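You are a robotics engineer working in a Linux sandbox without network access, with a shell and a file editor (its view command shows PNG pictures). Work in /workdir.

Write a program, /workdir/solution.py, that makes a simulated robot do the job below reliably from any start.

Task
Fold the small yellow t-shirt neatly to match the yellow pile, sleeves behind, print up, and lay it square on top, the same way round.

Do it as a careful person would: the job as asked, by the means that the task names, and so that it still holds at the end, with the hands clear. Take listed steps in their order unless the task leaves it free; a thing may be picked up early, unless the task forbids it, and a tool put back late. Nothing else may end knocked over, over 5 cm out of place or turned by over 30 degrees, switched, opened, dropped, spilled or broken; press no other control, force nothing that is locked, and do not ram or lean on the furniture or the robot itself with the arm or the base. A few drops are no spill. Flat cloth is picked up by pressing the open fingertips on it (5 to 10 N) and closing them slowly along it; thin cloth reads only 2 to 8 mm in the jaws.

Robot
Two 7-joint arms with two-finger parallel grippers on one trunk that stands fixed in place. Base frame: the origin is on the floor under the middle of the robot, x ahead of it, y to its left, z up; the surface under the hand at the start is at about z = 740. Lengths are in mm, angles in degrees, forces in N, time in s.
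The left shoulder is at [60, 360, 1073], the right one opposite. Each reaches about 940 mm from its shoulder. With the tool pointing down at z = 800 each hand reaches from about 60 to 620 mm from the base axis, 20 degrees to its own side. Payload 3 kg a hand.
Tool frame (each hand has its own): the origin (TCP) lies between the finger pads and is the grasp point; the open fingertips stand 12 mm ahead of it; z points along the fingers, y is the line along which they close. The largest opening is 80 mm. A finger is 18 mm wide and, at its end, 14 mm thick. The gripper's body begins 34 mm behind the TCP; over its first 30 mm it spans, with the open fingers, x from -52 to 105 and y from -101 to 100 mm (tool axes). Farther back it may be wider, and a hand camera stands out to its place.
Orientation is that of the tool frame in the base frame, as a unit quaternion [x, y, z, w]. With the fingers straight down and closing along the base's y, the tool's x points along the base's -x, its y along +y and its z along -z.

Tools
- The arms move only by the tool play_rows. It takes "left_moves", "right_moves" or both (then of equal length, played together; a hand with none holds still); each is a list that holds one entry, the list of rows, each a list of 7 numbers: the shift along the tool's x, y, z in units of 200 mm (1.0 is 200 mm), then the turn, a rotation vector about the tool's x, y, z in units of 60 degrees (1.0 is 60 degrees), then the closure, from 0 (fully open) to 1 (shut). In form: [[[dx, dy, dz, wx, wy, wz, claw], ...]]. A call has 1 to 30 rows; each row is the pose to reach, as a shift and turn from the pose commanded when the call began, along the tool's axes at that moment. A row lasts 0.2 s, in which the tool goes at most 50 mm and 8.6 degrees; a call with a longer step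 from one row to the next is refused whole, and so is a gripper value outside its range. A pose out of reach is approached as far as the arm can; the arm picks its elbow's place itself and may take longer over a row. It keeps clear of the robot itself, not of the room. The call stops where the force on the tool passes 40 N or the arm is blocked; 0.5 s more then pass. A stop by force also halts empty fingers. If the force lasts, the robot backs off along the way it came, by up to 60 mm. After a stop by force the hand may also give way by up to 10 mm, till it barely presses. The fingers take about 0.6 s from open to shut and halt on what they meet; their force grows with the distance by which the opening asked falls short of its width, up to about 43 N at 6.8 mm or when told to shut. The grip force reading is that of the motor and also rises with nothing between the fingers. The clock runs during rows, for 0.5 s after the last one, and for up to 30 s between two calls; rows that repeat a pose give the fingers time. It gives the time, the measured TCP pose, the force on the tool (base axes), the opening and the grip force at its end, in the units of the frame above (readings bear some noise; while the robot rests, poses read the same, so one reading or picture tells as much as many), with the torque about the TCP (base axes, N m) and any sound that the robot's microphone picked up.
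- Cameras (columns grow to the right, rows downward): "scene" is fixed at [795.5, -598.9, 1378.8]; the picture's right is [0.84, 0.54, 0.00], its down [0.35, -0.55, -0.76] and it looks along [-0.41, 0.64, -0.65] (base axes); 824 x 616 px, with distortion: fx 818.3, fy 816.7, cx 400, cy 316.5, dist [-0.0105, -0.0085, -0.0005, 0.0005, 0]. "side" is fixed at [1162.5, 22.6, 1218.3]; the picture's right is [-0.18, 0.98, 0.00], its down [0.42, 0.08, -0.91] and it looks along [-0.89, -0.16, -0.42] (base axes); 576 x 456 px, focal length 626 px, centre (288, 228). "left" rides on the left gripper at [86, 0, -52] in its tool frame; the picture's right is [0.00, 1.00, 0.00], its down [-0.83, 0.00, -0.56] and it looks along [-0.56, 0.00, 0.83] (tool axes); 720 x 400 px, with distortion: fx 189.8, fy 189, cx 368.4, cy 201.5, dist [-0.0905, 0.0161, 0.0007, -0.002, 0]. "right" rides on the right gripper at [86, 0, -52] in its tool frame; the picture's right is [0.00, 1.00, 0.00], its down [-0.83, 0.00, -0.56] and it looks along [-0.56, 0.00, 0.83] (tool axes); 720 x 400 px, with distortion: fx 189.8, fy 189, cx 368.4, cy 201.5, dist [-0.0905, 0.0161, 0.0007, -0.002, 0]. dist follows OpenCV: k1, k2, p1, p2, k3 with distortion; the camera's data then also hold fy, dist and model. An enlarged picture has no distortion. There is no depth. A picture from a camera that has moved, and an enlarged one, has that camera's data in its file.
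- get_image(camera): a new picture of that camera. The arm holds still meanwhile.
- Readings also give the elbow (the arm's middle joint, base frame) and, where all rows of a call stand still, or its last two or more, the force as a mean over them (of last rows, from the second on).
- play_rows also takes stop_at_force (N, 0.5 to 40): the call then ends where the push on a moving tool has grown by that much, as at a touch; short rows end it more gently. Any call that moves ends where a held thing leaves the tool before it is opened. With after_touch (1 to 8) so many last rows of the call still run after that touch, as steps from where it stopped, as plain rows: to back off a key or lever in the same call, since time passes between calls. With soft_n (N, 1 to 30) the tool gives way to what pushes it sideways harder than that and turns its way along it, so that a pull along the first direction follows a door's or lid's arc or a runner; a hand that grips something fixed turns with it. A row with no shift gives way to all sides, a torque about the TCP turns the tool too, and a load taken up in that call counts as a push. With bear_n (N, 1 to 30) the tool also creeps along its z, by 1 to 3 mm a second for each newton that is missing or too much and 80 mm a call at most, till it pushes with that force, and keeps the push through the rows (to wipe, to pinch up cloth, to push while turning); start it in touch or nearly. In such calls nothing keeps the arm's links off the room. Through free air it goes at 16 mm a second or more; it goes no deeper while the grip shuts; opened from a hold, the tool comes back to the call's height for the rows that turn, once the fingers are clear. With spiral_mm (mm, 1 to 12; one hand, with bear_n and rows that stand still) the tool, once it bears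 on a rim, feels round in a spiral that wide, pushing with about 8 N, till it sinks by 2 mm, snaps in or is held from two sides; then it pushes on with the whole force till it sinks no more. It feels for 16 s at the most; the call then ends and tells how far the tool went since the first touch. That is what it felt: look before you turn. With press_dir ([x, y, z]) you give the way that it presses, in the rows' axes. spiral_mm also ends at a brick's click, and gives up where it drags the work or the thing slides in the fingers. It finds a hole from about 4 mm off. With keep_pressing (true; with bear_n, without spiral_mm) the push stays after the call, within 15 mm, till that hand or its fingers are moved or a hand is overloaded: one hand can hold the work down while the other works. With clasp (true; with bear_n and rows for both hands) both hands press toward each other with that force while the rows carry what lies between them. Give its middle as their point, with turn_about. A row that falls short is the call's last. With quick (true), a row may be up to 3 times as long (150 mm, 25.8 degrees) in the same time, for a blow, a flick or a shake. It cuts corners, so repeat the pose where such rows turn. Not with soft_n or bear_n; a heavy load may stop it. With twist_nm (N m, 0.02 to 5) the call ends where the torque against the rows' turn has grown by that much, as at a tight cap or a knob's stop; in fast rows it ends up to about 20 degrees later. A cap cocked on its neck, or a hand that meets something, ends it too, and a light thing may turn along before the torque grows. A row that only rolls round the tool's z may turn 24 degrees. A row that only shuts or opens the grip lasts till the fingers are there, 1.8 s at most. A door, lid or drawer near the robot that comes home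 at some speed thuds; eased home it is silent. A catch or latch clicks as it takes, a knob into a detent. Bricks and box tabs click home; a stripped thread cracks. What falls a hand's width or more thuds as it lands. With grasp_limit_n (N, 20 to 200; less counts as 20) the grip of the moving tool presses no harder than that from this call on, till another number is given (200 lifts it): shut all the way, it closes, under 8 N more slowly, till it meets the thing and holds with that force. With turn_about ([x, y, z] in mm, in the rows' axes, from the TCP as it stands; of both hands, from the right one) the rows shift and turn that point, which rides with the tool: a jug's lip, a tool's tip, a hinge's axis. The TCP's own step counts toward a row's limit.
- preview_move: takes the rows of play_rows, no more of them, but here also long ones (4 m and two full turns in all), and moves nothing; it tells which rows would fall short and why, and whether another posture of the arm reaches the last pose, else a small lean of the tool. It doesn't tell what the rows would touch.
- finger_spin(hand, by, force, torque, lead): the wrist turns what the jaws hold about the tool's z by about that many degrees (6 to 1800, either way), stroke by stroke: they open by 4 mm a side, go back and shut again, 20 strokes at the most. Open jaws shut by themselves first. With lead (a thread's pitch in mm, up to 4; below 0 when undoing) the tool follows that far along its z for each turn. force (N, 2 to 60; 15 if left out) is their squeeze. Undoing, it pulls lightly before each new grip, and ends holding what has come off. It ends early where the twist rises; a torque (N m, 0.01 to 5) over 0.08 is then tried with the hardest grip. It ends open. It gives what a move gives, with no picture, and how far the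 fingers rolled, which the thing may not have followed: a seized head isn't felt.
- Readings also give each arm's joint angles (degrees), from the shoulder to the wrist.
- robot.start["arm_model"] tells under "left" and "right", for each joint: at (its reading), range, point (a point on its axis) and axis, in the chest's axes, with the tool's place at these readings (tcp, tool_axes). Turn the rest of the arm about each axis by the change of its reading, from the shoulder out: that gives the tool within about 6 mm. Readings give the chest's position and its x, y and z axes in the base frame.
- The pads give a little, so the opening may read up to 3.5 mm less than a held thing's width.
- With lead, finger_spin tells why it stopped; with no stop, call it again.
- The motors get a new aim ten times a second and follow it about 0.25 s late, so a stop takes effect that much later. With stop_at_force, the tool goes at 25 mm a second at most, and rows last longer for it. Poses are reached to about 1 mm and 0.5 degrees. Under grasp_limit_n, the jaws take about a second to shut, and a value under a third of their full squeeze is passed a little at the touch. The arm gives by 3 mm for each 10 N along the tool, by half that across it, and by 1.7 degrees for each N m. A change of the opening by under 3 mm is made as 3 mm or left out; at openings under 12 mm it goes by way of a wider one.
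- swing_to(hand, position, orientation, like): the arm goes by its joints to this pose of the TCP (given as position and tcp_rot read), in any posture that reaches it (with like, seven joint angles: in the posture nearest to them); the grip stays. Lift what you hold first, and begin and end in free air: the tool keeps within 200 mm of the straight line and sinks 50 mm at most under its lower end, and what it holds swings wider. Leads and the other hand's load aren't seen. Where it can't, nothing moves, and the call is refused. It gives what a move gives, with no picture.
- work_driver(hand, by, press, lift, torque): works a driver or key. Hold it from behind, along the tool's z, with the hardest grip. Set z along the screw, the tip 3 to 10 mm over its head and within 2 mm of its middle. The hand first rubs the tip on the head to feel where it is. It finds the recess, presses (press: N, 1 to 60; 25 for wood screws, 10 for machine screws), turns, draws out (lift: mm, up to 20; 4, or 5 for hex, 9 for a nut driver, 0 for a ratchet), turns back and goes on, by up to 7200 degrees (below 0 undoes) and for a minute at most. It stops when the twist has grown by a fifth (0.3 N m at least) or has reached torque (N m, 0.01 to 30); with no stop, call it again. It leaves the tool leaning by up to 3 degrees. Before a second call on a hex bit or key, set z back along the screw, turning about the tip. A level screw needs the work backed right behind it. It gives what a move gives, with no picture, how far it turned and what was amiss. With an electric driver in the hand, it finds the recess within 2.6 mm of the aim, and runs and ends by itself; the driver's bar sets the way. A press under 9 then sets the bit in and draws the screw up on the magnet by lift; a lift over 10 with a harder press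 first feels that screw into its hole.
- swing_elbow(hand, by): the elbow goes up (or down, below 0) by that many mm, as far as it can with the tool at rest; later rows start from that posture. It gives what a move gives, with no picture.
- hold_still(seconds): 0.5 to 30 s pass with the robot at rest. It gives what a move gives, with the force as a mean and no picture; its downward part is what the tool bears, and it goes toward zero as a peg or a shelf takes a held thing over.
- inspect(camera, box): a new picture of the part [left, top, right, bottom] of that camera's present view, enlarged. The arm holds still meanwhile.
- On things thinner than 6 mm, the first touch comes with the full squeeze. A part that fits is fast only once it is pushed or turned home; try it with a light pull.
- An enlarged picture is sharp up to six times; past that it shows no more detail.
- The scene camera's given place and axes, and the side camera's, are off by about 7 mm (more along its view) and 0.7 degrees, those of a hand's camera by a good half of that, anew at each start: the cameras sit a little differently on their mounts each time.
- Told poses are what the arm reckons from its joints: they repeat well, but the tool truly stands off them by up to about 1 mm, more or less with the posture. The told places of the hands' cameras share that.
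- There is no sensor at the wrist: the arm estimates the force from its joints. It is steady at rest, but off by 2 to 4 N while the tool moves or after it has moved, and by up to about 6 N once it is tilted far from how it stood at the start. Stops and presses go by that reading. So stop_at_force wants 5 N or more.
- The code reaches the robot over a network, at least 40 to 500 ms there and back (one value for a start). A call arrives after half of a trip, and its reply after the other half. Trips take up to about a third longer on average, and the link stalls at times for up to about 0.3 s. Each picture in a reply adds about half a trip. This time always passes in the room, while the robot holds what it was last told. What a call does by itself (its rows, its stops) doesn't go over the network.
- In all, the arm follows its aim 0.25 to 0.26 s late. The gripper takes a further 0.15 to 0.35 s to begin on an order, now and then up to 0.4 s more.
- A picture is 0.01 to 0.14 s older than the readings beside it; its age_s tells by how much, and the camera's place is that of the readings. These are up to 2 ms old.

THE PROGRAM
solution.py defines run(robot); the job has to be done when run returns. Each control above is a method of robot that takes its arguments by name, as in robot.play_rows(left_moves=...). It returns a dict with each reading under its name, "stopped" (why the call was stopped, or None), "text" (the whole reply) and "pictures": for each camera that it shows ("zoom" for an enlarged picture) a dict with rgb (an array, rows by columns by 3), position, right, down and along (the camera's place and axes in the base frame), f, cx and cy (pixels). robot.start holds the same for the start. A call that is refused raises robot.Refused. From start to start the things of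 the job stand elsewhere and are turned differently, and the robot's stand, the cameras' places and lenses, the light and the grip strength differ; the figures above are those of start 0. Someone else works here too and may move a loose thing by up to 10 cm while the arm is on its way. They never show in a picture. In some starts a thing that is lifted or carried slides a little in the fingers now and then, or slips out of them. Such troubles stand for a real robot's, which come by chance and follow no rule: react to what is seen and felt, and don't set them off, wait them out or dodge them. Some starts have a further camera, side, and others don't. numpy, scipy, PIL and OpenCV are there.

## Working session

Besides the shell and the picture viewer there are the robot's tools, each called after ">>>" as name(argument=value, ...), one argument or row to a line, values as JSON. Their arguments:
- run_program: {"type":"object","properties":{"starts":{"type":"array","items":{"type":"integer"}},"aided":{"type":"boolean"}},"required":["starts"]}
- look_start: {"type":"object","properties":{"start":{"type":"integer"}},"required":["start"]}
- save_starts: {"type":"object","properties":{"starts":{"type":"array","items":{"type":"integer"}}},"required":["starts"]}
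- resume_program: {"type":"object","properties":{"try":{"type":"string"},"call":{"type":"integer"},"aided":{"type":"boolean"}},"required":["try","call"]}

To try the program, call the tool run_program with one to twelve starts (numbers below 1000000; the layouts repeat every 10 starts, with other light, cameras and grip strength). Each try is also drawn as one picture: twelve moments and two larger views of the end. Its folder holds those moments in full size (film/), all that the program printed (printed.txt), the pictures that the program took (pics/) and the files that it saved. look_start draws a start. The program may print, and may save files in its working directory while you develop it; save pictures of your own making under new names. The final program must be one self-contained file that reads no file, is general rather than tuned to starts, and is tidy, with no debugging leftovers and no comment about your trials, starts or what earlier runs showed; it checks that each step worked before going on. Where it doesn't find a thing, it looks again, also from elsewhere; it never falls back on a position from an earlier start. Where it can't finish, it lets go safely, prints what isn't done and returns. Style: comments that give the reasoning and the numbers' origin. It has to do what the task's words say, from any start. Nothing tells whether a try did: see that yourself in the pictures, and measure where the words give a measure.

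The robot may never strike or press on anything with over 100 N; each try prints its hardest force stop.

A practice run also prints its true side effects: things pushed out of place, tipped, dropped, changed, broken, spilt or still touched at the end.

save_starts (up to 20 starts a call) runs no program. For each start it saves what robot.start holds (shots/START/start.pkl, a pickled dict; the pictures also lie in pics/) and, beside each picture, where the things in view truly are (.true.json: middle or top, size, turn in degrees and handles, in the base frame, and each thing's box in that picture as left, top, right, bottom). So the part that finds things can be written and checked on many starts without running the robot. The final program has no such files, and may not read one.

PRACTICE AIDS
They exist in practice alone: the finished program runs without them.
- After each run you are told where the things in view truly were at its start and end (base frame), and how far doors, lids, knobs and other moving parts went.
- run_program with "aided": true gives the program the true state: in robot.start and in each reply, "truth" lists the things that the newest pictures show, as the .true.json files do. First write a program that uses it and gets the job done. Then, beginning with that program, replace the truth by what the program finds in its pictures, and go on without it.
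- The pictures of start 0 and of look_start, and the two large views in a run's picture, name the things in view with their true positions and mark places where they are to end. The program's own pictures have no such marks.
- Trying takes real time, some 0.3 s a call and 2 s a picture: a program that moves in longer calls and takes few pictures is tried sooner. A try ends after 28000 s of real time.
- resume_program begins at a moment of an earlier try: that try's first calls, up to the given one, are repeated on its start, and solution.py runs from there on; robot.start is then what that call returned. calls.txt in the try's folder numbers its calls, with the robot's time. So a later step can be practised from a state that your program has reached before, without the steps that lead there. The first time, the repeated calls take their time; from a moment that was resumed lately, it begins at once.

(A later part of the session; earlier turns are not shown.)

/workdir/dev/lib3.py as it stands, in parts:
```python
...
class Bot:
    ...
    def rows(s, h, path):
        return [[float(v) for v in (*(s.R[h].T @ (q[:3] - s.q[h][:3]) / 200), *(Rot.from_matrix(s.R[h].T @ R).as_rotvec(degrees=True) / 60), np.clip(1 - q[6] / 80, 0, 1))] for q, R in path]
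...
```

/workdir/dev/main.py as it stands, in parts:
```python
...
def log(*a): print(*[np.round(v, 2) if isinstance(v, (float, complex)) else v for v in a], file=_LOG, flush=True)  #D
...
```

View /workdir/w/m.png

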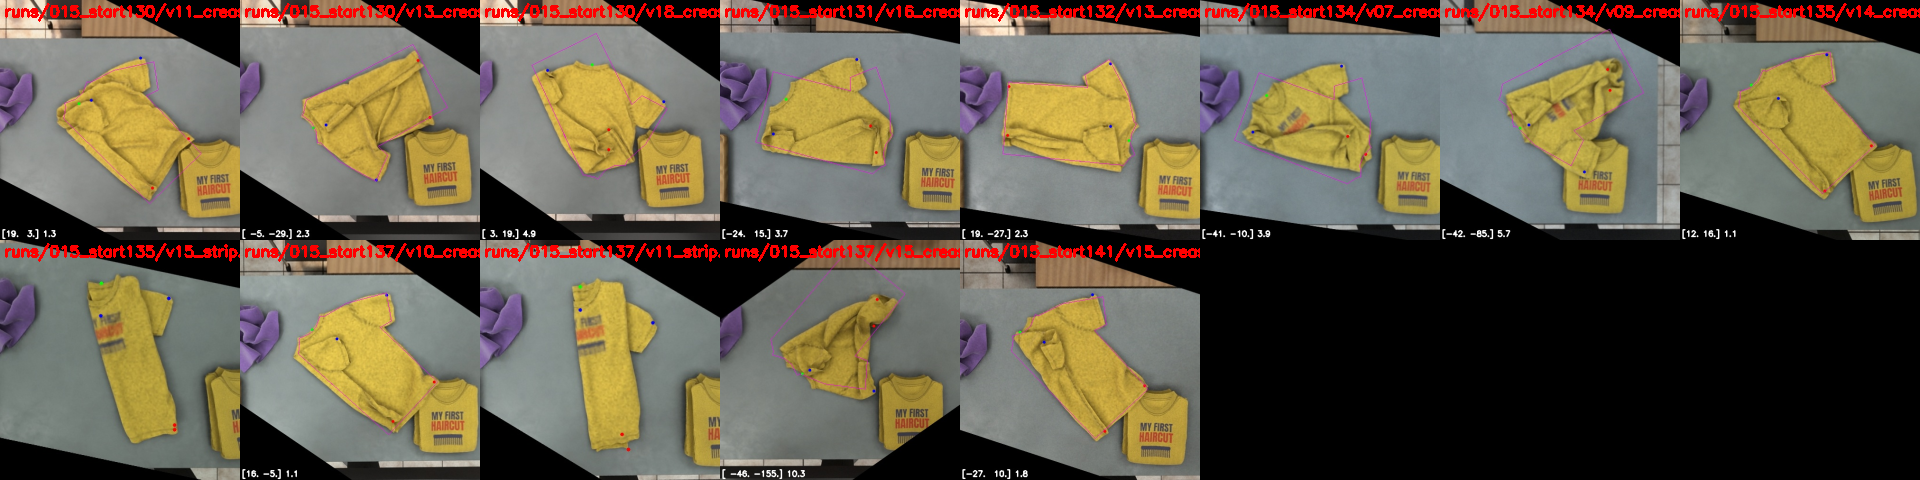

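```bash
cd /workdir; cat dev/mont.py; cat > dev/pick.py <<'EOF'
import sys,glob,os,re,cv2,numpy as np
# usage: pick.py RUN cols size pattern [prev-pattern]
run,cols,size,pat=sys.argv[1],int(sys.argv[2]),int(sys.argv[3]),sys.argv[4]; prev=sys.argv[5] if len(sys.argv)>5 else ''
T=[]
for d in sorted(glob.glob(f'/workdir/runs/{run}*')):
    F=sorted(glob.glob(d+'/v*.jpg'))
    for i,f in enumerate(F):
        if re.search(pat,os.path.basename(f)) and re.search(prev,os.path.basename(F[i-1])):
            im=cv2.imread(f); im=cv2.resize(im,(size,int(size*im.shape[0]/im.shape[1])),interpolation=cv2.INTER_AREA); im=np.pad(im,((0,size-im.shape[0]),(0,0),(0,0)))
            cv2.putText(im,d.split('start')[1]+' '+os.path.basename(f)[1:-4],(3,14),0,.5,(0,0,255),2); T.append(im)
T+=[np.zeros_like(T[0])]*(-len(T)%cols)
cv2.imwrite('/workdir/w/m.png',np.vstack([np.hstack(T[i:i+cols]) for i in range(0,len(T),cols)])); print(len(T))
EOF
python3 dev/pick.py 015 7 270 side tail
```

```text
import sys,cv2,numpy as np,os
def mont(files,out,cols=3,w=640):
    ims=[]
    for f in files:
        im=cv2.imread(f) if isinstance(f,str) else f
        im=cv2.resize(im,(w,int(im.shape[0]*w/im.shape[1])),interpolation=cv2.INTER_AREA if im.shape[1]>w else cv2.INTER_CUBIC)
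        if isinstance(f,str): cv2.putText(im,'/'.join(f.split('/')[-3:]).replace('pics/','').replace('.png',''),(4,16),0,0.5,(0,0,255),2)
        ims.append(im)
    rows=[]
    for i in range(0,len(ims),cols):
        r=ims[i:i+cols]; h=max(x.shape[0] for x in r)
        r=[np.pad(x,((0,h-x.shape[0]),(0,0),(0,0))) for x in r]
        r+= [np.zeros((h,w,3),np.uint8)]*(cols-len(r))
        rows.append(np.hstack(r))
    cv2.imwrite(out,np.vstack(rows))
if __name__=='__main__':
    mont(sys.argv[3:],'/workdir/w/m.png',int(sys.argv[1]),int(sys.argv[2]))
28
```

View /workdir/w/m.png

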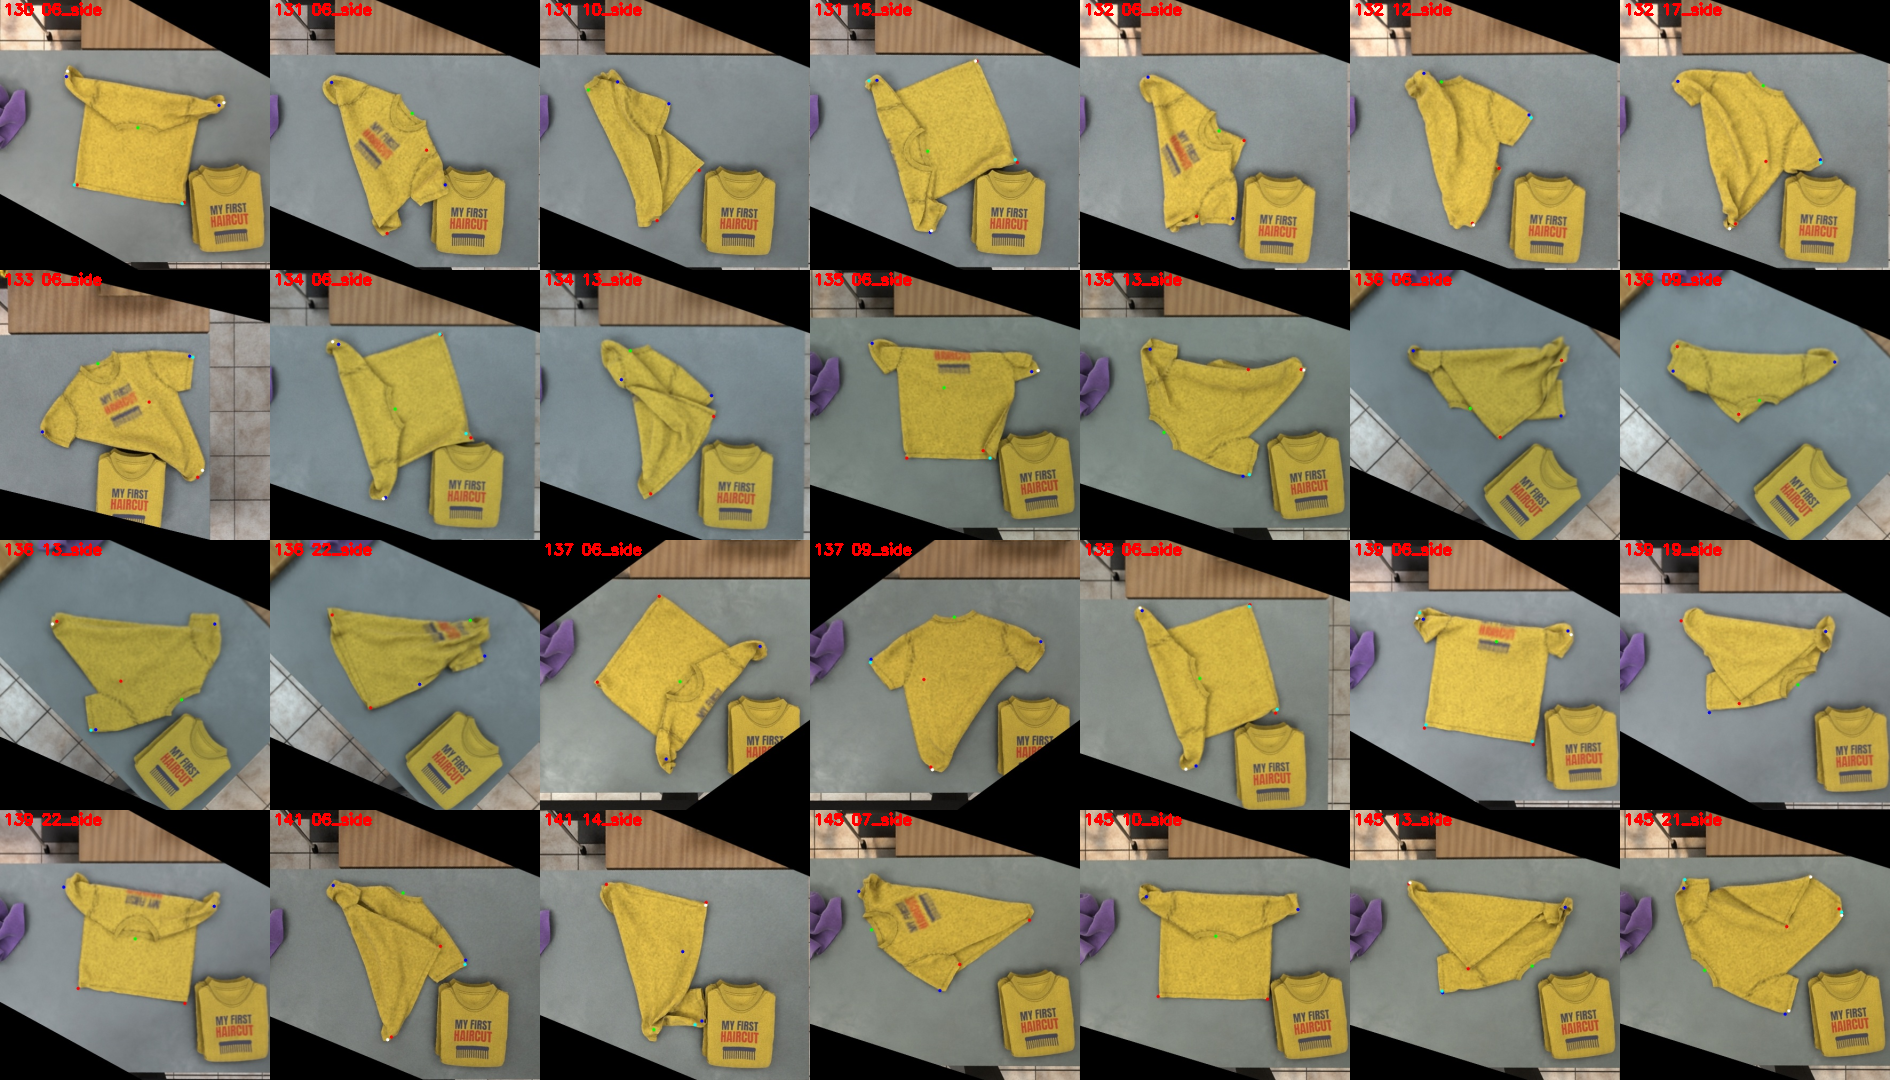

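```bash
cd /workdir; for s in 133 135 136 138 141 145; do echo == $s; grep -E "^(TAIL|lay|CREASE|page|STRIP|END|MISHAP|EMPTY|corner|waist)" runs/015_start$s/log.txt | cut -c1-150 | grep -v TAIL; done; grep -n -A12 "^page" runs/015_start137/log.txt | cut -c1-200; ls runs/015_start137/film
```

```text
== 133
lay 5.55 left (540+250j) -106.0 -1 start v -335.0 short 0
lay 20.13 left (510+526j) -116.0 -1.0 start v -275.0 short 0
CREASE at (24.63-13.1j) 1.56 offset [3.8 0.3] flaws [0.5 0.4 0.  0.3 0.2 0.1] sleeve 14.069127 end 404.13 [88.7 87.4 84.4 84.4 83.8 81.6 78. ] 
page [(17.7, 'left', False)]
lay 13.85 left (582+304j) -156.0 -1.0 start v -275.0 short 110
MISHAP the print is not up
lay 23.18 left (612+328j) -104.0 1.0 start v -275.0 short 0
CREASE at (21.79+109.36j) 21.1 offset [ -64.2 -150.2] flaws [ 1.7  1.9  5.9 10.   4.3  0.7] sleeve 40.398643 end 352.35 [ 18.6   4.8  -9.7 -21.6 -53.3
lay 21.17 left (510+526j) -116.0 -1.0 start v -275.0 short 0
CREASE at (29.41+61.15j) 12.24 offset [-58.9 -91.9] flaws [1.  0.3 3.  6.1 1.7 1.6] sleeve 45.50814 end 387.87 [ 33.3   1.7  12.   21.6   8.5 -11.4 -1
lay 23.18 left (612+328j) -104.0 1.0 start v -275.0 short 0
CREASE at (42.21+106.5j) 14.56 offset [ -74.9 -173.8] flaws [ 1.4  0.9  6.6 11.6  4.9  0.3] sleeve 37.39231 end 378.31 [  8.2  -7.2 -21.2 -40.8 -58.2 
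lay 21.17 left (510+526j) -116.0 -1.0 start v -275.0 short 0
== 135
lay 1.99 left (756+166j) -96.0 1 start v -335.0 short 0
lay 5.54 left (534+262j) -120.0 -1.0 start v -275.0 short 0
MISHAP the pile has been moved
corner left (773.07+178.78j)
lay 2.06 left (756+166j) -96.0 1 start v -335.0 short 0
lay 5.96 left (582+214j) -136.0 -1.0 start v -275.0 short 0
CREASE at (5.29-20.37j) 1.14 offset [12.3 16.1] flaws [0.4 0.3 0.6 1.1 0.2 0.1] sleeve 9.27904 end 413.46 [95.8 96.8 97.2 96.7 96.6 95.  92.9] 
page [(4.5, 'left', False)]
lay 3.01 left (516+388j) -162.0 -1.0 start v -275.0 short 110
MISHAP the print is not up
lay 6.1 left (636+64j) -76.0 1.0 start v -275.0 short 0
== 136
lay 5.89 left (840+70j) -92.0 1 start v -335.0 short 0
corner right (683.08-145.29j)
lay 5.85 left (840+70j) -92.0 1 start v -335.0 short 0
corner right (749.08-40.29j)
lay 5.81 left (840+70j) -92.0 1 start v -335.0 short 0
lay 15.36 right (708-68j) 90.0 1.0 start v -175.0 short 85
CREASE at (47.57-23.26j) 7.96 offset [15.7 -2.3] flaws [0.8 0.8 1.3 1.  0.9 0.3] sleeve 46.232548 end 393.61 [101.7  94.8  91.   90.1  88.5  83.1  74.
page [(10.7, 'right', False)]
lay 9.38 right (534+58j) 104.0 1.0 start v -275.0 short 110
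MISHAP the print is not up
corner right (704.17-111.06j)
lay 6.09 left (834+70j) -94.0 1 start v -335.0 short 0
corner left (606.83+178.92j)
== 138
lay 2.75 left (564+304j) -162.0 -1 start v -335.0 short 0
lay 7.53 right (546+310j) 68.0 1.0 start v -275.0 short 0
MISHAP the shirt is not where it was laid
lay 7.99 right (594+220j) 70.0 -1.0 start v -275.0 short 0
CREASE at (16.8+85.26j) 29.2 offset [ -24.7 -154.6] flaws [ 0.5  2.7  6.5 10.3  6.5  0.3] sleeve 64.135574 end 345.97 [ 56.7  34.6  13.5 -10.3 -37.1 -
corner left (563.6+30.2j)
MISHAP the shirt doesn't hang free
== 141
lay 1.34 left (552+268j) -160.0 -1 start v -335.0 short 0
MISHAP stopped in row 2 (left hand): the force on the tool passed its limit at 40 N (the readings are from after the stop); the commanded pose is now 
MISHAP stopped in row 2 (left hand): the force on the tool passed its limit at 40 N (the readings are from after the stop); the commanded pose is now 
lay 2.46 left (564+262j) -164.0 -1 start v -335.0 short 0
lay 6.51 left (546+220j) -140.0 -1.0 start v -275.0 short 0
CREASE at (3.45+4.54j) -3.01 offset [-26.7  10.2] flaws [0.5 0.5 0.5 1.8 1.8 0.4] sleeve 21.15089 end 408.77 [55.7 62.3 67.3 75.9 78.5 81.7 81.1] 
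lay 6.08 left (588+100j) -70.0 1.0 start v -275.0 short 0
== 145
lay 1.84 left (750+166j) -98.0 1 start v -335.0 short 0
corner left (490.81+192.79j)
lay 1.98 left (756+184j) -94.0 1 start v -335.0 short 0
corner left (477.83+342.42j)
lay 1.89 left (756+172j) -96.0 1 start v -335.0 short 0
lay 6.64 right (534+256j) 78.0 1.0 start v -275.0 short 0
CREASE at (25.26+8.51j) -13.51 offset [-53.1   6.7] flaws [1.7 5.9 5.  3.5 3.  0.3] sleeve 69.58781 end 357.11 [29.6 40.  51.8 62.9 70.2 77.4 84.4] 
corner left (764.33+150.82j)
lay 2.06 left (564+262j) -158.0 -1 start v -335.0 short 0
corner left (787.57+26.33j)
lay 1.97 left (750+172j) -96.0 1 start v -335.0 short 0
82:page [(4.1, 'left', False)]
83-   MISS right 4.56 [334.5-53.9j  14.1 +0.j   46.9 +0.j    5.5 +5.8j  48.  +0.j ]
84-  t=198.2 (30 rows) L [542. 206. 757.] y47 w46.8 F[-2, -1, 7] j3 -4 e-12 R [336. -54. 758.] y47 w47.1 F[-2, 0, 8] j3 -7 e-18
85-   MISS right 4.06 [335.8-54.2j  34.  +0.j   46.9 +0.j    5.9 +5.7j   0.  +0.j ]
86-  t=200.7 (2 rows) L [541. 206. 768.] y47 w3.4 F[-1, -1, -2] j3 -5 e-13 R [335. -54. 770.] y47 w3.4 F[0, 0, 0] j3 -2 e-28
87-lay 2.3 left (510+232j) -172.0 -1.0 start v -275.0 short 110
88-  t=207.5 (30 rows) L [672. 156. 858.] y4 w3.1 F[-1, -1, 0] j3 -8 e-23 R [344. 105. 848.] y4 w3.4 F[0, -1, 0] j3 43 e-102
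89-  t=211.6 (13 rows) L [694.   1. 889.] y2 w43.9 F[0, -1, -2] j3 -3 e-8 R [364. -36. 890.] y2 w43.4 F[-1, 1, 1] j3 59 e-16
90-  t=214.2 swing right [317.5, -728.5, 1070.6] [-53.9, -16.6, -1.1, 136.7, -0.1, 60.1, 0.0] None
91-  t=216.6 (5 rows) R [ 318. -728. 1070.] y-55 w43.4 F[1, -1, 2] j3 -1 e-1 L [ 589.   45. 1095.] y-31 w80.1 F[0, -2, 0] j3 3 e3
92-   truth {'top_z': 767.0, 'own_corners': [[301.0, 8.0, 742.0], [340.0, 24.0, 747.0], [662.0, 132.0, 745.0], [629.0, -56.0, 741.0]], 'lies_open': 0.45, 'neck': [722.0, 132.0, 748.0]}
93-MISHAP the print is not up
94-  t=221.2 (19 rows) L [ 548.  370. 1183.] y1 w80.1 F[0, -2, -1] j3 -12 e1 R [ 539.  -97. 1182.] y29 w80.1 F[0, -2, -1] j3 45 e-34
00_0s.png
01_31s.png
02_56s.png
03_70s.png
04_94s.png
05_113s.png
06_143s.png
07_172s.png
08_212s.png
09_237s.png
10_286s.png
11_327s.png
```

```bash
cd /workdir; python3 dev/pick.py 015 7 270 "crease|strip|moved|lost"
```

```text
28
```

View /workdir/w/m.png

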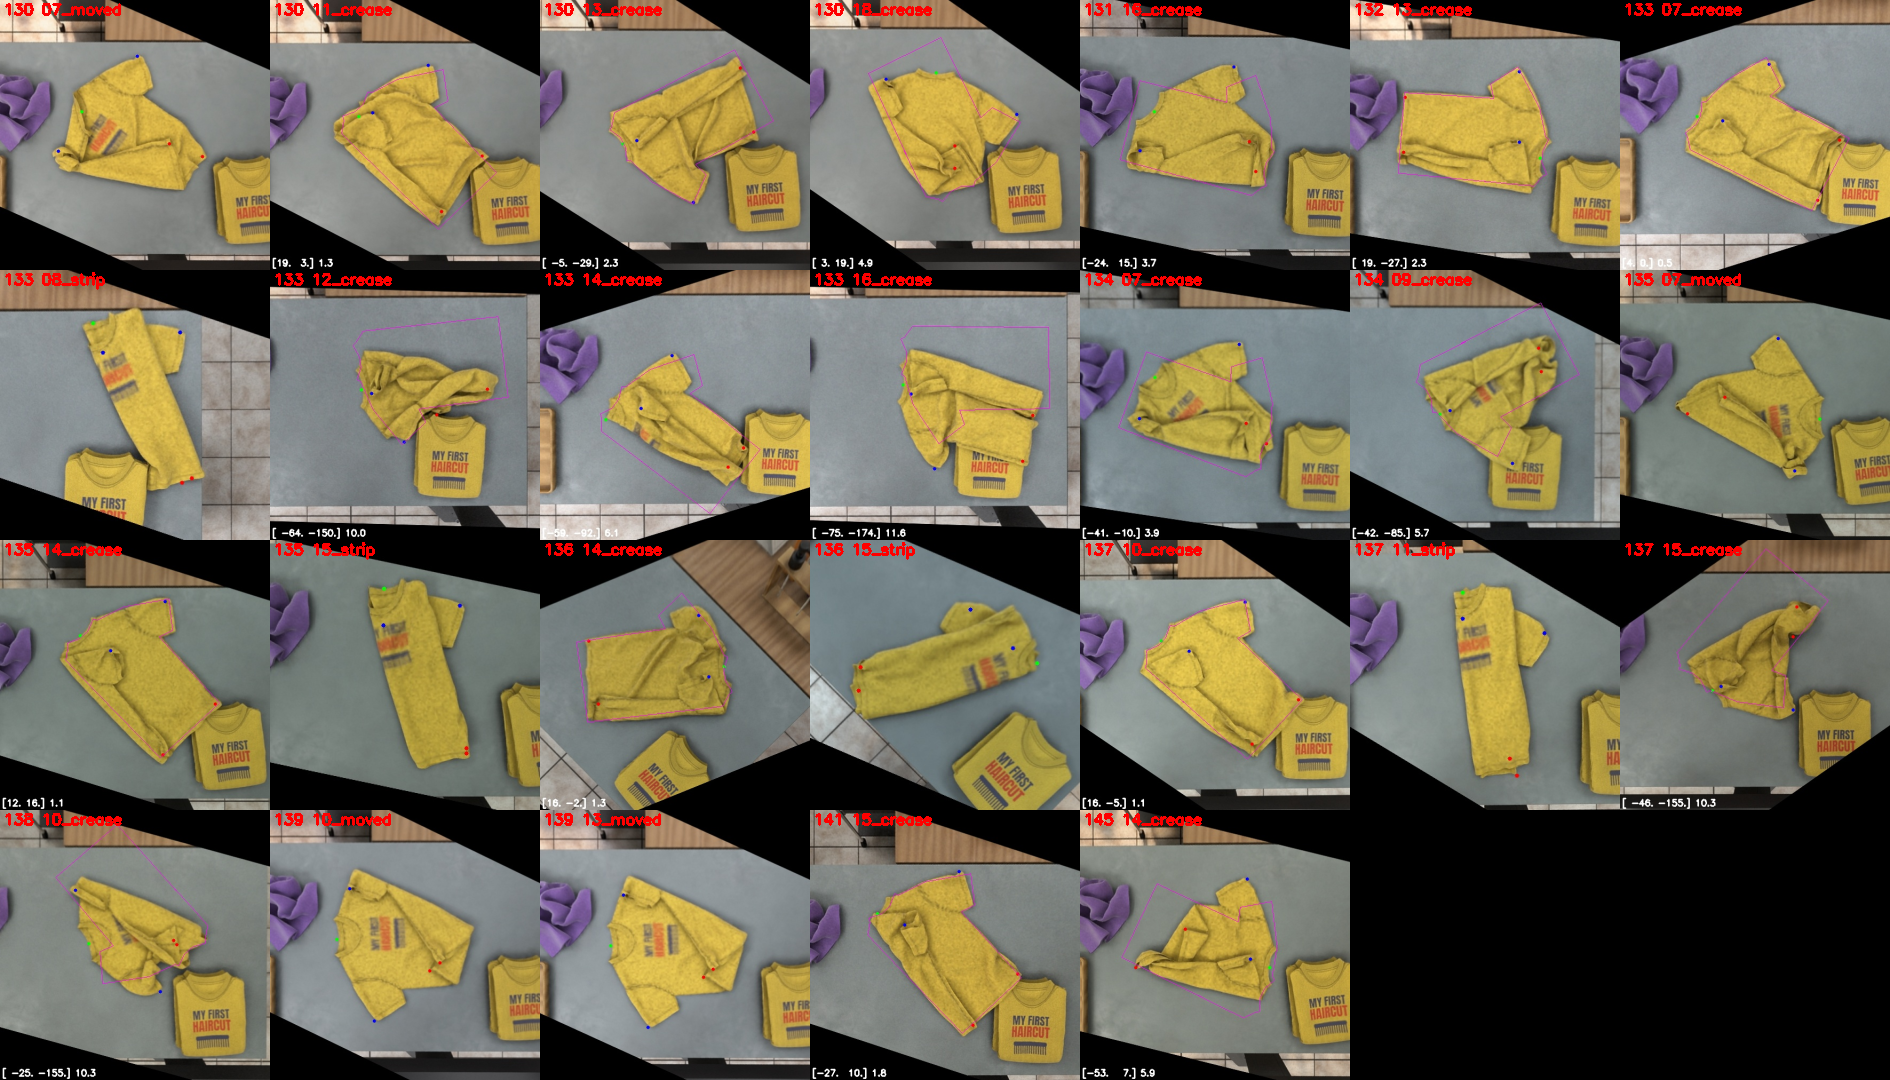

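```bash
cd /workdir; ls runs | sed 's/_start.*//' | sort | uniq -c | tr '\n' ' '; echo; for r in 003 005 006 007 008 009 010 011 012 013 014; do echo -n "$r: "; ls runs/${r}_*/ 2>/dev/null | grep -E "jpg|png" | sed -E 's/^v?[0-9]+_//; s/[0-9]*\.(jpg|png)//' | sort | uniq -c | tr -s ' ' | tr '\n' ' '; echo; done; grep -B5 "^MISHAP stopped" runs/015_start141/log.txt runs/015_start130/log.txt | cut -d: -f2- | cut -c1-230
```

```text
      1 002       6 003       6 004       1 005       1 006      12 007       1 008      12 009       1 010      12 011       9 012       3 013      12 014      12 015 
003:  6 film 
005:  1 film  1 flat 
006:  1 film  1 flat 
007:  12 diag  12 end  12 film  12 flap  12 flat  10 half  12 strip 
008:  1 end  1 film  2 scene  3 side  1 strip 
009:  12 film 
010:  1 end  1 film  2 scene  3 side  1 strip 
011:  8 diag  12 film  2 flap  10 flat  12 heap  16 pile  14 room  2 strip  57 tail 
012:  9 film  1 left  1 right  1 scene  1 side 
013:  3 film 
014:  6 end  12 film  8 flap  8 flat  12 heap  45 lay  24 pile  18 room  12 scene  12 side  6 strip  44 tail 
runs/015_start141/log.txt-  t=83.0 (8 rows) L [352. 187. 754.] y-28 w47.7 F[0, 0, 0] j3 -16 e-15 R [551.  -7. 756.] y-28 w48.2 F[0, -1, 3] j3 -0 e-4
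runs/015_start141/log.txt-   MISS left 13.67 [352.8+187.2j  27.6  +0.j  -28.1  +0.j    7.1  -3.8j   0.   +0.j ]
runs/015_start141/log.txt-   MISS right 12.42 [550.6-7.3j  27.9+0.j  -28.1+0.j   -7.1+3.8j   0. +0.j ]
runs/015_start141/log.txt-  t=84.3 (3 rows) L [352. 187. 754.] y-28 w16.9 F[-1, 0, -2] j3 -16 e-16 R [552.  -7. 756.] y-28 w15.5 F[0, 0, 1] j3 0 e-4
 [280.0, -190.0]", "right joints allow a turn about the tool's z of: [90.0, -300.0]", 'stops so far: 1, the hardest at 40 N', 'stopped in row 2 (left hand): the force on the tool passed its limit at 40 N (the readings are from aft
MISHAP stopped in row 2 (left hand): the force on the tool passed its limit at 40 N (the readings are from after the stop); the commanded pose is now the measured one
--
runs/015_start141/log.txt-  t=122.5 (30 rows) L [344. 180. 754.] y-24 w49.6 F[-1, 1, -1] j3 8 e66 R [560.   6. 755.] y-24 w46.9 F[0, 0, 4] j3 2 e-12
runs/015_start141/log.txt-   MISS left 13.89 [343.4+179.9j  27.6  +0.j  -24.3  +0.j    7.3  -3.3j   0.   +0.j ]
runs/015_start141/log.txt-   MISS right 13.0 [560.1+5.2j  28.3+0.j  -24.3+0.j   -7.3+3.3j   0. +0.j ]
runs/015_start141/log.txt-  t=123.6 (3 rows) L [344. 181. 754.] y-24 w20.7 F[0, 1, -2] j3 8 e66 R [561.   6. 755.] y-24 w26.9 F[0, 0, 3] j3 2 e-12
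 [360.0, -20.0]", "right joints allow a turn about the tool's z of: [90.0, -300.0]", 'stops so far: 2, the hardest at 40 N', 'stopped in row 2 (left hand): the force on the tool passed its limit at 40 N (the readings are from afte
MISHAP stopped in row 2 (left hand): the force on the tool passed its limit at 40 N (the readings are from after the stop); the commanded pose is now the measured one
--
runs/015_start130/log.txt-  plans right [np.float64(1.0)] [5.9, 7.3, 7.4, 8.0]
runs/015_start130/log.txt-   MISS left 4.29 [350.3+15.2j  14.1 +0.j  -60.2 +0.j    4.  -6.9j  48.  +0.j ]
runs/015_start130/log.txt-   MISS right 15.51 [524.6-146.2j  13.7  +0.j  -37.7  +0.j   -4.   +3.1j  48.   +0.j ]
runs/015_start130/log.txt-  t=236.1 (26 rows) L [349.  15. 758.] y-60 w47.0 F[0, -2, 2] j3 10 e60 R [ 526. -144.  769.] y-38 w46.6 F[3, 1, 6] j3 27 e-86
 [250.0, -180.0]", "right joints allow a turn about the tool's z of: [100.0, -310.0]", 'stops so far: 1, the hardest at 44 N', 'stopped in row 26 (right hand): the force on the tool passed its limit at 44 N (the readings are from 
MISHAP stopped in row 26 (right hand): the force on the tool passed its limit at 44 N (the readings are from after the stop); the commanded pose is now the measured one
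```

```bash
cd /workdir; cat > dev/pinches.py <<'EOF'
import glob,re,sys,numpy as np
SH={'L':60+360j,'R':60-360j}; rows=[]
pat=re.compile(r'([LR]) \[\s*(-?\d+)\.\s+(-?\d+)\.\s+(\d+)\.\] y(-?\d+) w([\d.]+) F\[(-?\d+), (-?\d+), (-?\d+)\]')
for f in sorted(glob.glob(f'runs/{sys.argv[1]}*/log.txt')):
    L=[l for l in open(f) if l.startswith('  t=') and 'rows' in l or 'MISHAP stopped' in l]
    for i,l in enumerate(L[:-2]):
        for m in pat.finditer(l):
            h,x,y,z,yaw,w,fx,fy,fz=m.groups()
            if int(z)<775 and float(w)>40:
                n=[k for k in pat.finditer(L[i+1]) if k.group(1)==h]
                if n and float(n[0].group(6))<35: rows.append((h,abs(complex(int(x),int(y))-SH[h]),int(z),int(fz),float(n[0].group(6)),'stopped' in L[i+2] and 'STOP' or '',f[5:17],x,y))
rows.sort(key=lambda r:r[1])
for r in rows[:26]: print(r[0],round(r[1]),*r[2:])
for a in range(350,900,100):
    s=[r for r in rows if a<=r[1]<a+100]
    if s: print(a,len(s),'Fz',np.percentile([r[3] for r in s],[0,25,50,75,100]),'w',np.percentile([r[4] for r in s],[0,25,50,75,100]))
EOF
python3 dev/pinches.py "01[45]"; grep -h -A3 "t=84.3" runs/015_start141/log.txt | grep TEXT | cut -c1-900
```

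```text
L 316 754 3 6.9  015_start132 351 237
L 319 754 1 4.6  015_start138 361 253
L 321 754 9 3.4  015_start134 357 239
L 335 757 8 6.3  015_start132 361 213
L 336 754 -1 20.7 STOP 015_start141 344 180
L 339 757 4 3.7  015_start131 348 181
L 339 754 0 16.9 STOP 015_start141 352 187
L 357 757 5 4.3  015_start133 417 375
L 411 757 11 4.2  015_start138 471 344
R 412 758 8 3.4  015_start137 336 -54
L 429 755 3 3.9  015_start141 394 90
L 436 754 4 4.2  015_start145 495 329
L 438 756 9 6.1  015_start133 497 393
L 441 758 10 4.6  015_start134 499 316
L 449 755 5 3.4  015_start130 349 17
L 452 757 14 5.1  015_start132 467 163
R 457 756 4 4.2  015_start137 302 28
R 459 758 13 5.5  015_start137 343 2
L 461 755 7 4.1  015_start139 493 202
L 462 756 9 4.2  015_start132 515 281
L 465 756 1 4.3  015_start135 443 97
R 472 755 6 3.9  015_start137 384 -17
L 477 758 14 4.6  015_start138 534 309
L 480 754 2 3.8  015_start145 512 198
L 492 755 4 4.3  015_start139 518 181
L 494 758 10 6.8  015_start138 553 332
350 8 Fz [ 3.    4.75  6.5   9.25 11.  ] w [3.4   3.775 4.2   4.375 6.1  ]
450 27 Fz [ 1.  4.  6.  9. 14.] w [2.6 3.8 4.2 5.  6.8]
550 36 Fz [ 1.  4.  5.  7. 15.] w [ 2.6   3.6   4.15  4.4  26.9 ]
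650 44 Fz [ 0.    3.    4.    6.25 13.  ] w [1.8  3.6  3.95 4.5  6.6 ]
750 32 Fz [ 1.    3.    4.5   7.25 13.  ] w [3.2 3.8 4.1 5.1 7.4]
   TEXT ["left joints allow a turn about the tool's z of: [280.0, -190.0]", "right joints allow a turn about the tool's z of: [90.0, -300.0]", 'stops so far: 1, the hardest at 40 N', 'stopped in row 2 (left hand): the force on the tool passed its limit at 40 N (the readings are from after the stop); the commanded pose is now the measured one']
```

```bash
cd /workdir; for d in runs/002* runs/003* runs/005*; do echo == $d; head -c 1500 $d/printed.txt | cut -c1-170; done 2>/dev/null | head -70; grep -n "bear_n" -r dev/*.py | head -5
```

```text
== runs/002_start0
[{'name': 'small yellow t-shirt', 'centre': [663.0, -218.0, 770.0], 'corners': [[574.0, -241.0, 773.0], [740.0, -318.0, 742.0], [744.0, -153.0, 746.0], [578.0, -136.0, 74
t=2.4 (+2.4) real 2.6 None [('left', [559.3, 200.2, 1199.9], 80.0, [-1.6, -0.7, 0.1]), ('right', [559.1, -220.8, 1149.7], 80.0, [-0.8, 1.6, 0.3])]
t: 2.4
left_position: [559.3, 200.2, 1199.9]
left_tcp_rot: [0.001, 0.976, 0.002, -0.216]
left_wrist_force: [-1.6, -0.7, 0.1]
left_moment: [0.14, 0.01, -0.04]
left_width: 80.0
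left_grip_force: 0.3
left_joint angles: [14.2, 10.6, 0.9, 83.5, 6.3, 110.0, 15.9]
left_elbow: [195.1, 325.2, 1367.9]
right_position: [559.1, -220.8, 1149.7]
right_tcp_rot: [-0.002, 0.976, 0.0, -0.218]
right_wrist_force: [-0.8, 1.6, 0.3]
right_moment: [-0.25, -0.25, -0.03]
right_width: 80.0
right_grip_force: 0.0
right_joint angles: [4.4, 9.1, 9.6, 93.0, 4.6, 102.5, 13.9]
right_elbow: [189.0, -335.8, 1372.0]
left joints allow a turn about the tool's z of: [220.0, -100.0]
right joints allow a turn about the to
== runs/003_start0
t=1.9 (+1.9) real 1.5 None [('right', [643.2, -217.7, 1000.0], 80.0, [-1.3, 0.5, 0.9]), ('left', [519.3, 181.8, 1000.2], 80.0, [-2.3, -0.7, 0.9])]
pic right [291, 138, 444, 292] (399, 720, 3) real 1.3
   truth {'centre': [663.0, -218.0, 770.0], 'corners': [[574.0, -241.0, 773.0], [740.0, -318.0, 742.0], [744.0, -153.0, 746.0], [578.0, -136.0, 745.0]], 'top_z': 841.0, '
t=4.6 (+2.7) real 3.4 None [('right', [449.9, -349.6, 1049.6], 80.0, [-0.8, 1.0, 0.7]), ('left', [636.0, -142.6, 830.0], 80.0, [-1.4, -1.6, 0.0])]
t=6.1 (+1.5) real 12.0 None [('left', [636.2, -143.9, 770.6], 56.0, [-2.2, -1.0, 0.3])]
  resync left [ 636. -144.  756.] [637.9, -145.5, 763.1]
t=7.2 (+1.1) real 13.4 None [('left', [637.9, -145.5, 763.1], 55.7, [-4.3, 2.9, 16.9])]
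  resync left [ 638. -146.  763.] [637.3, -145.3, 765.0]
t=10.4 (+3.2) real 32.8 None [('left', [637.3, -145.3, 765.0], 3.8, [-1.6, -2.4, 6.7])]
t: 10.4
left_position: [637.3, -145.3, 765.0]
left_tcp_rot: [0.001, 1.0, -0.004, 0.002]
left_wrist_force: [-1.6, -2.4, 6.7]
left_mean force: [-1.34, -2.74, 7.21]
left_moment: [-0.23, -0.3, -0.06]
left_width: 3.8
left_grip_force: 43.5
left_joint angles: [37.0, 64.6, 6.6, 62.4, -7.2, 52.9, 44.1]
left_elbow: [310.0, 159.1, 1134.0]
right_position: [449.6, -349.9, 1049.8]
right_tcp_rot: [0.0, 1.0, 0.0, 0.001]
right_wrist_force: [-1.4, 0.2, 0.
== runs/003_start1
t=2.6 (+2.6) real 2.0 None [('right', [678.4, -44.1, 999.6], 80.1, [0.7, -0.3, 0.2]), ('left', [519.9, 356.2, 999.7], 80.1, [-0.1, 2.3, 1.0])]
pic right [291, 138, 444, 292] (399, 720, 3) real 1.4
   truth {'centre': [699.0, -44.0, 770.0], 'corners': [[609.0, -66.0, 773.0], [774.0, -145.0, 742.0], [788.0, 9.0, 741.0], [615.0, 39.0, 745.0]], 'top_z': 841.0, 'own_cor
t=6.4 (+3.8) real 8.6 None [('right', [449.7, -349.7, 1049.7], 80.1, [0.9, 0.3, -0.9]), ('left', [674.6, 31.3, 830.5], 80.1, [0.4, 0.7, 0.3])]
t=8.0 (+1.6) real 12.6 None [('left', [674.9, 31.4, 770.8], 56.0, [-0.3, 2.4, 2.6])]
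  resync left [674.  31. 756.] [676.0, 30.7, 764.5]
t=9.0 (+1.0) real 9.1 None [('left', [676.0, 30.7, 764.5], 55.6, [-2.0, 3.8, 14.1])]
  resync left [676.  31. 764.] [675.4, 29.8, 766.2]
t=12.2 (+3.2) real 29.0 None [('left', [675.4, 29.8, 766.2], 4.2, [-0.5, -1.6, 6.8])]
t: 12.2
left_position: [675.4, 29.8, 766.2]
left_tcp_rot: [0.0, 1.0, -0.001, 0.002]
left_wrist_force: [-0.5, -1.6, 6.8]
left_mean force: [0.19, -1.33, 7.07]
left_moment: [-0.02, 0.09, 0.05]
left_width: 4.2
left_grip_force: 35.0
left_joint angles: [27.2, 50.6, 1.2, 88.6, -1.4, 40.6, 29.0]
left_elbow: [323.0, 222.9, 1210.0]
right_position: [449.5, -349.8, 1049.7]
right_tcp_rot: [0.0, 1.0, 0.001, 0.002]
right_wrist_force: [1.1, 0.0, -1.0]
right_mean force: [1.1, 0.02, -1.02]
ri
dev/base0.py:33:                if s.last['stopped'] or 'bear_n' in kw or np.linalg.norm(s.last[h + '_position'] - s.p[h]) > 6:
dev/e2.py:8:    b.move(left=((*g, 756), None, 0.3), n=2, kw=dict(bear_n=7))
dev/e2.py:9:    b.move(left=(None, None, 1), n=5, kw=dict(bear_n=7))
dev/lib1.py:62:                if s.last['stopped'] or 'bear_n' in kw or miss > 9:
dev/lib1.py:63:                    if 'bear_n' not in kw: log('  SHORT', h, s.p[h], s.last['text'].split('\n')[:2]); off = True
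```

```bash
cd /workdir; python3 dev/pick.py 014 9 210 "lay|flat|flap|strip"; cp w/m.png w/m2.png
```

```text
72
```

View /workdir/w/m2.png

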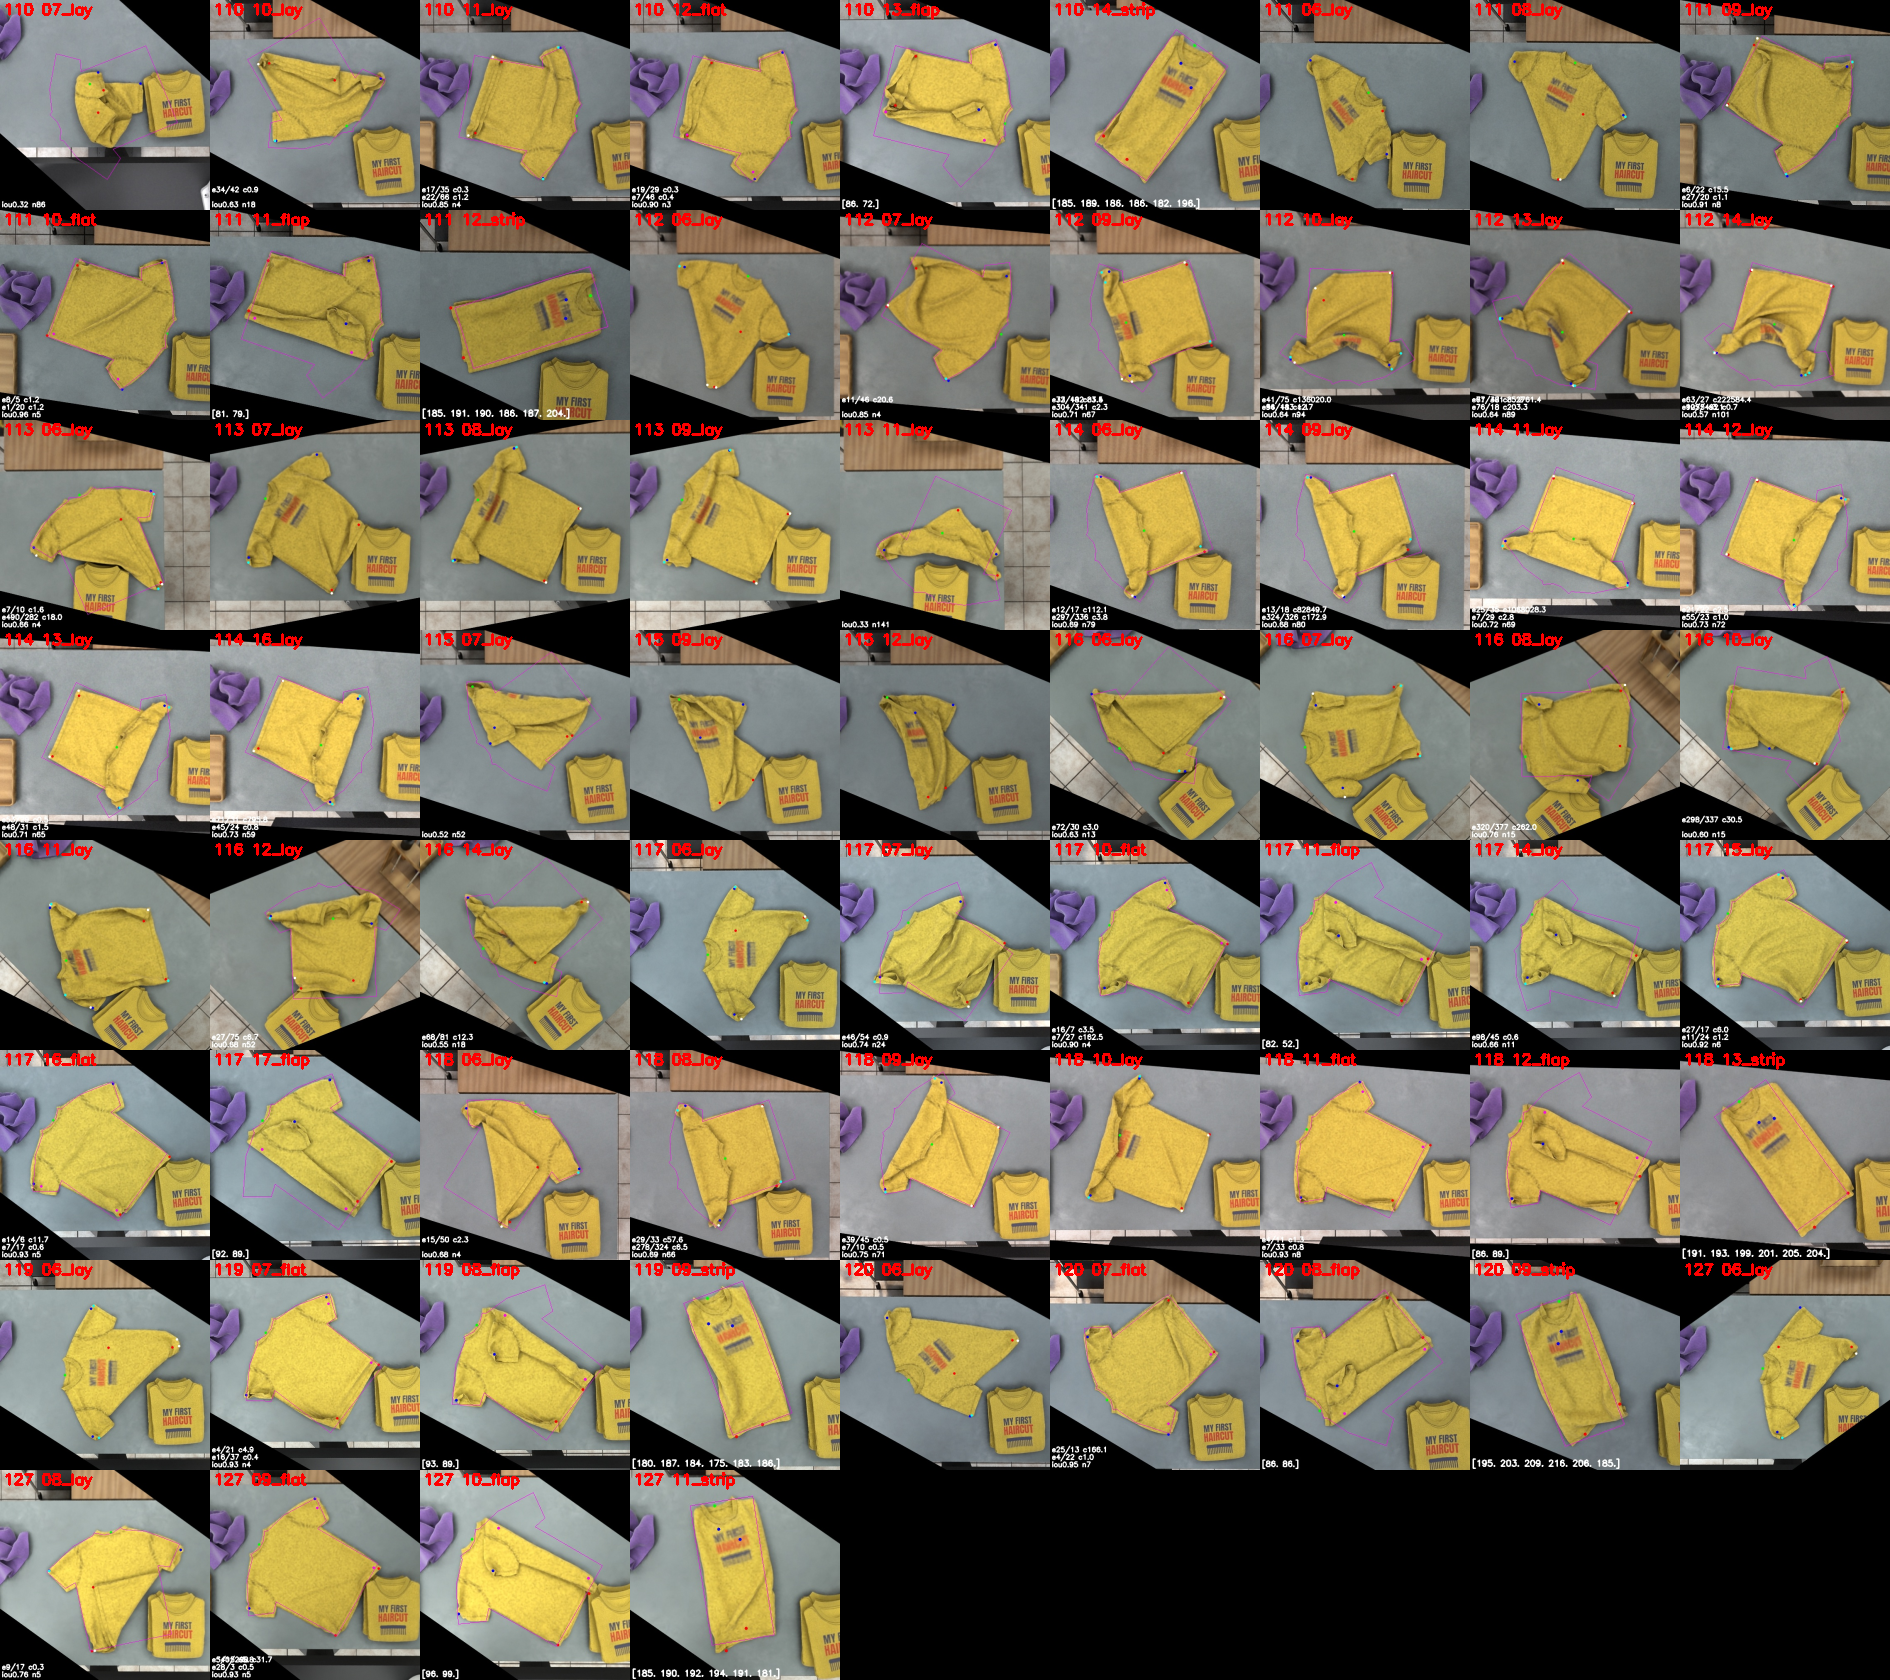

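```bash
cd /workdir; grep -n "def " dev/main_v2.py | sed -n '52,100p' | tr -s ' ' | cut -c1-70 | tr '\n' ';'; echo; awk '/def lay_down|def lay\(|def turn_over|def fold_flap|def make_strip|def turn_page|def drape/,/^$/' dev/main_v2.py | grep -v '#D' | cut -c1-170 | head -90
```

```text
541: def misses(q):;544: def slopes(q):;550: def px(self, p): return tuple(int(round(v)) for v in self.index(p;551: def mark(self, p, col=(255, 0, 255), r=3): cv2.circle(self.draw, ;552: def poly(self, P, col=(255, 0, 255)): [cv2.line(self.draw, self.p;553: def text(self, s, k=0): cv2.putText(self.draw, s, (4, len(self.dr;556:def tip(spots, score):;562:def edges(local, u):;570:def folded_shirt(top):;583:def wall(excess, scale):;588:def carry_cost(hand, place, height):;594:def clash_cost(places, heights=(15, 15), leans=(0, 0)):;604:def aloft_cost(places, heights, leans=(0, 0)):;611: def __init__(self, tops, pile, pile_height, failed_plans):;628: def bare_table(top, pile):;634: def put_pile(self, pile, height):;644: def cloth_cost(self, places):;647: def low_cost(self, place):;650: def pinch_cost(self, hand, place, closing=None):;656: def pair_cost(self, places, closing=None):;659: def waist_cost(self, places):;666: def cheapest(self, kind, cost):;684: def plan_trail(self, hand, start):;688: def cost(end, way):;698: def plan_lay(self, grips, shape, sequel):;712: def cost(middle, leftward):;713: def put(z):;727: def plan_drape(self, span, collar_hand, side):;733: def cost(middle, leftward):;748: def __init__(self, robot):;754: def snap(self, hand, target, half, height=4):;760: def look(self, target, half, camera_height, height=4, hand=None):;766: def pile_in(self, top, margin):;775: def shirt_in(self, top):;783: def find_pile(self, near):;795: def survey(self, shift):;821: def take_heap(self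):;835: def take_corner(self, top, cloth):;844: def take_tip(self, hand, end, inward):;849: def trail(self, hand):;869: def take_ends(self):;890: def lay(self, grips, shape, sequel):;896: def places(behind):;899: def landing(behind):;914: def lay_by_ends(self, length):;918: def sequel(put, side):;927: def pair_for(self, first, second, closing):;931: def pinch_pair(self, hand, first, second, closing, gap, slack=0):;937: def lay_by_side(self, top, cloth):;
    def lay(self, grips, shape, sequel):
        """Lift the shirt by both hands and lay it down, the hands sinking as fast as they travel."""
        arms, depth = self.arms, shape.imag.max()
        cost, middle, leftward, back, travel = self.room.plan_lay(grips, shape, sequel)

    def drape(self, collar_hand, behind, widths):
        """Lay the free side down, then go back over it with the held crease, so that the print is up.
```

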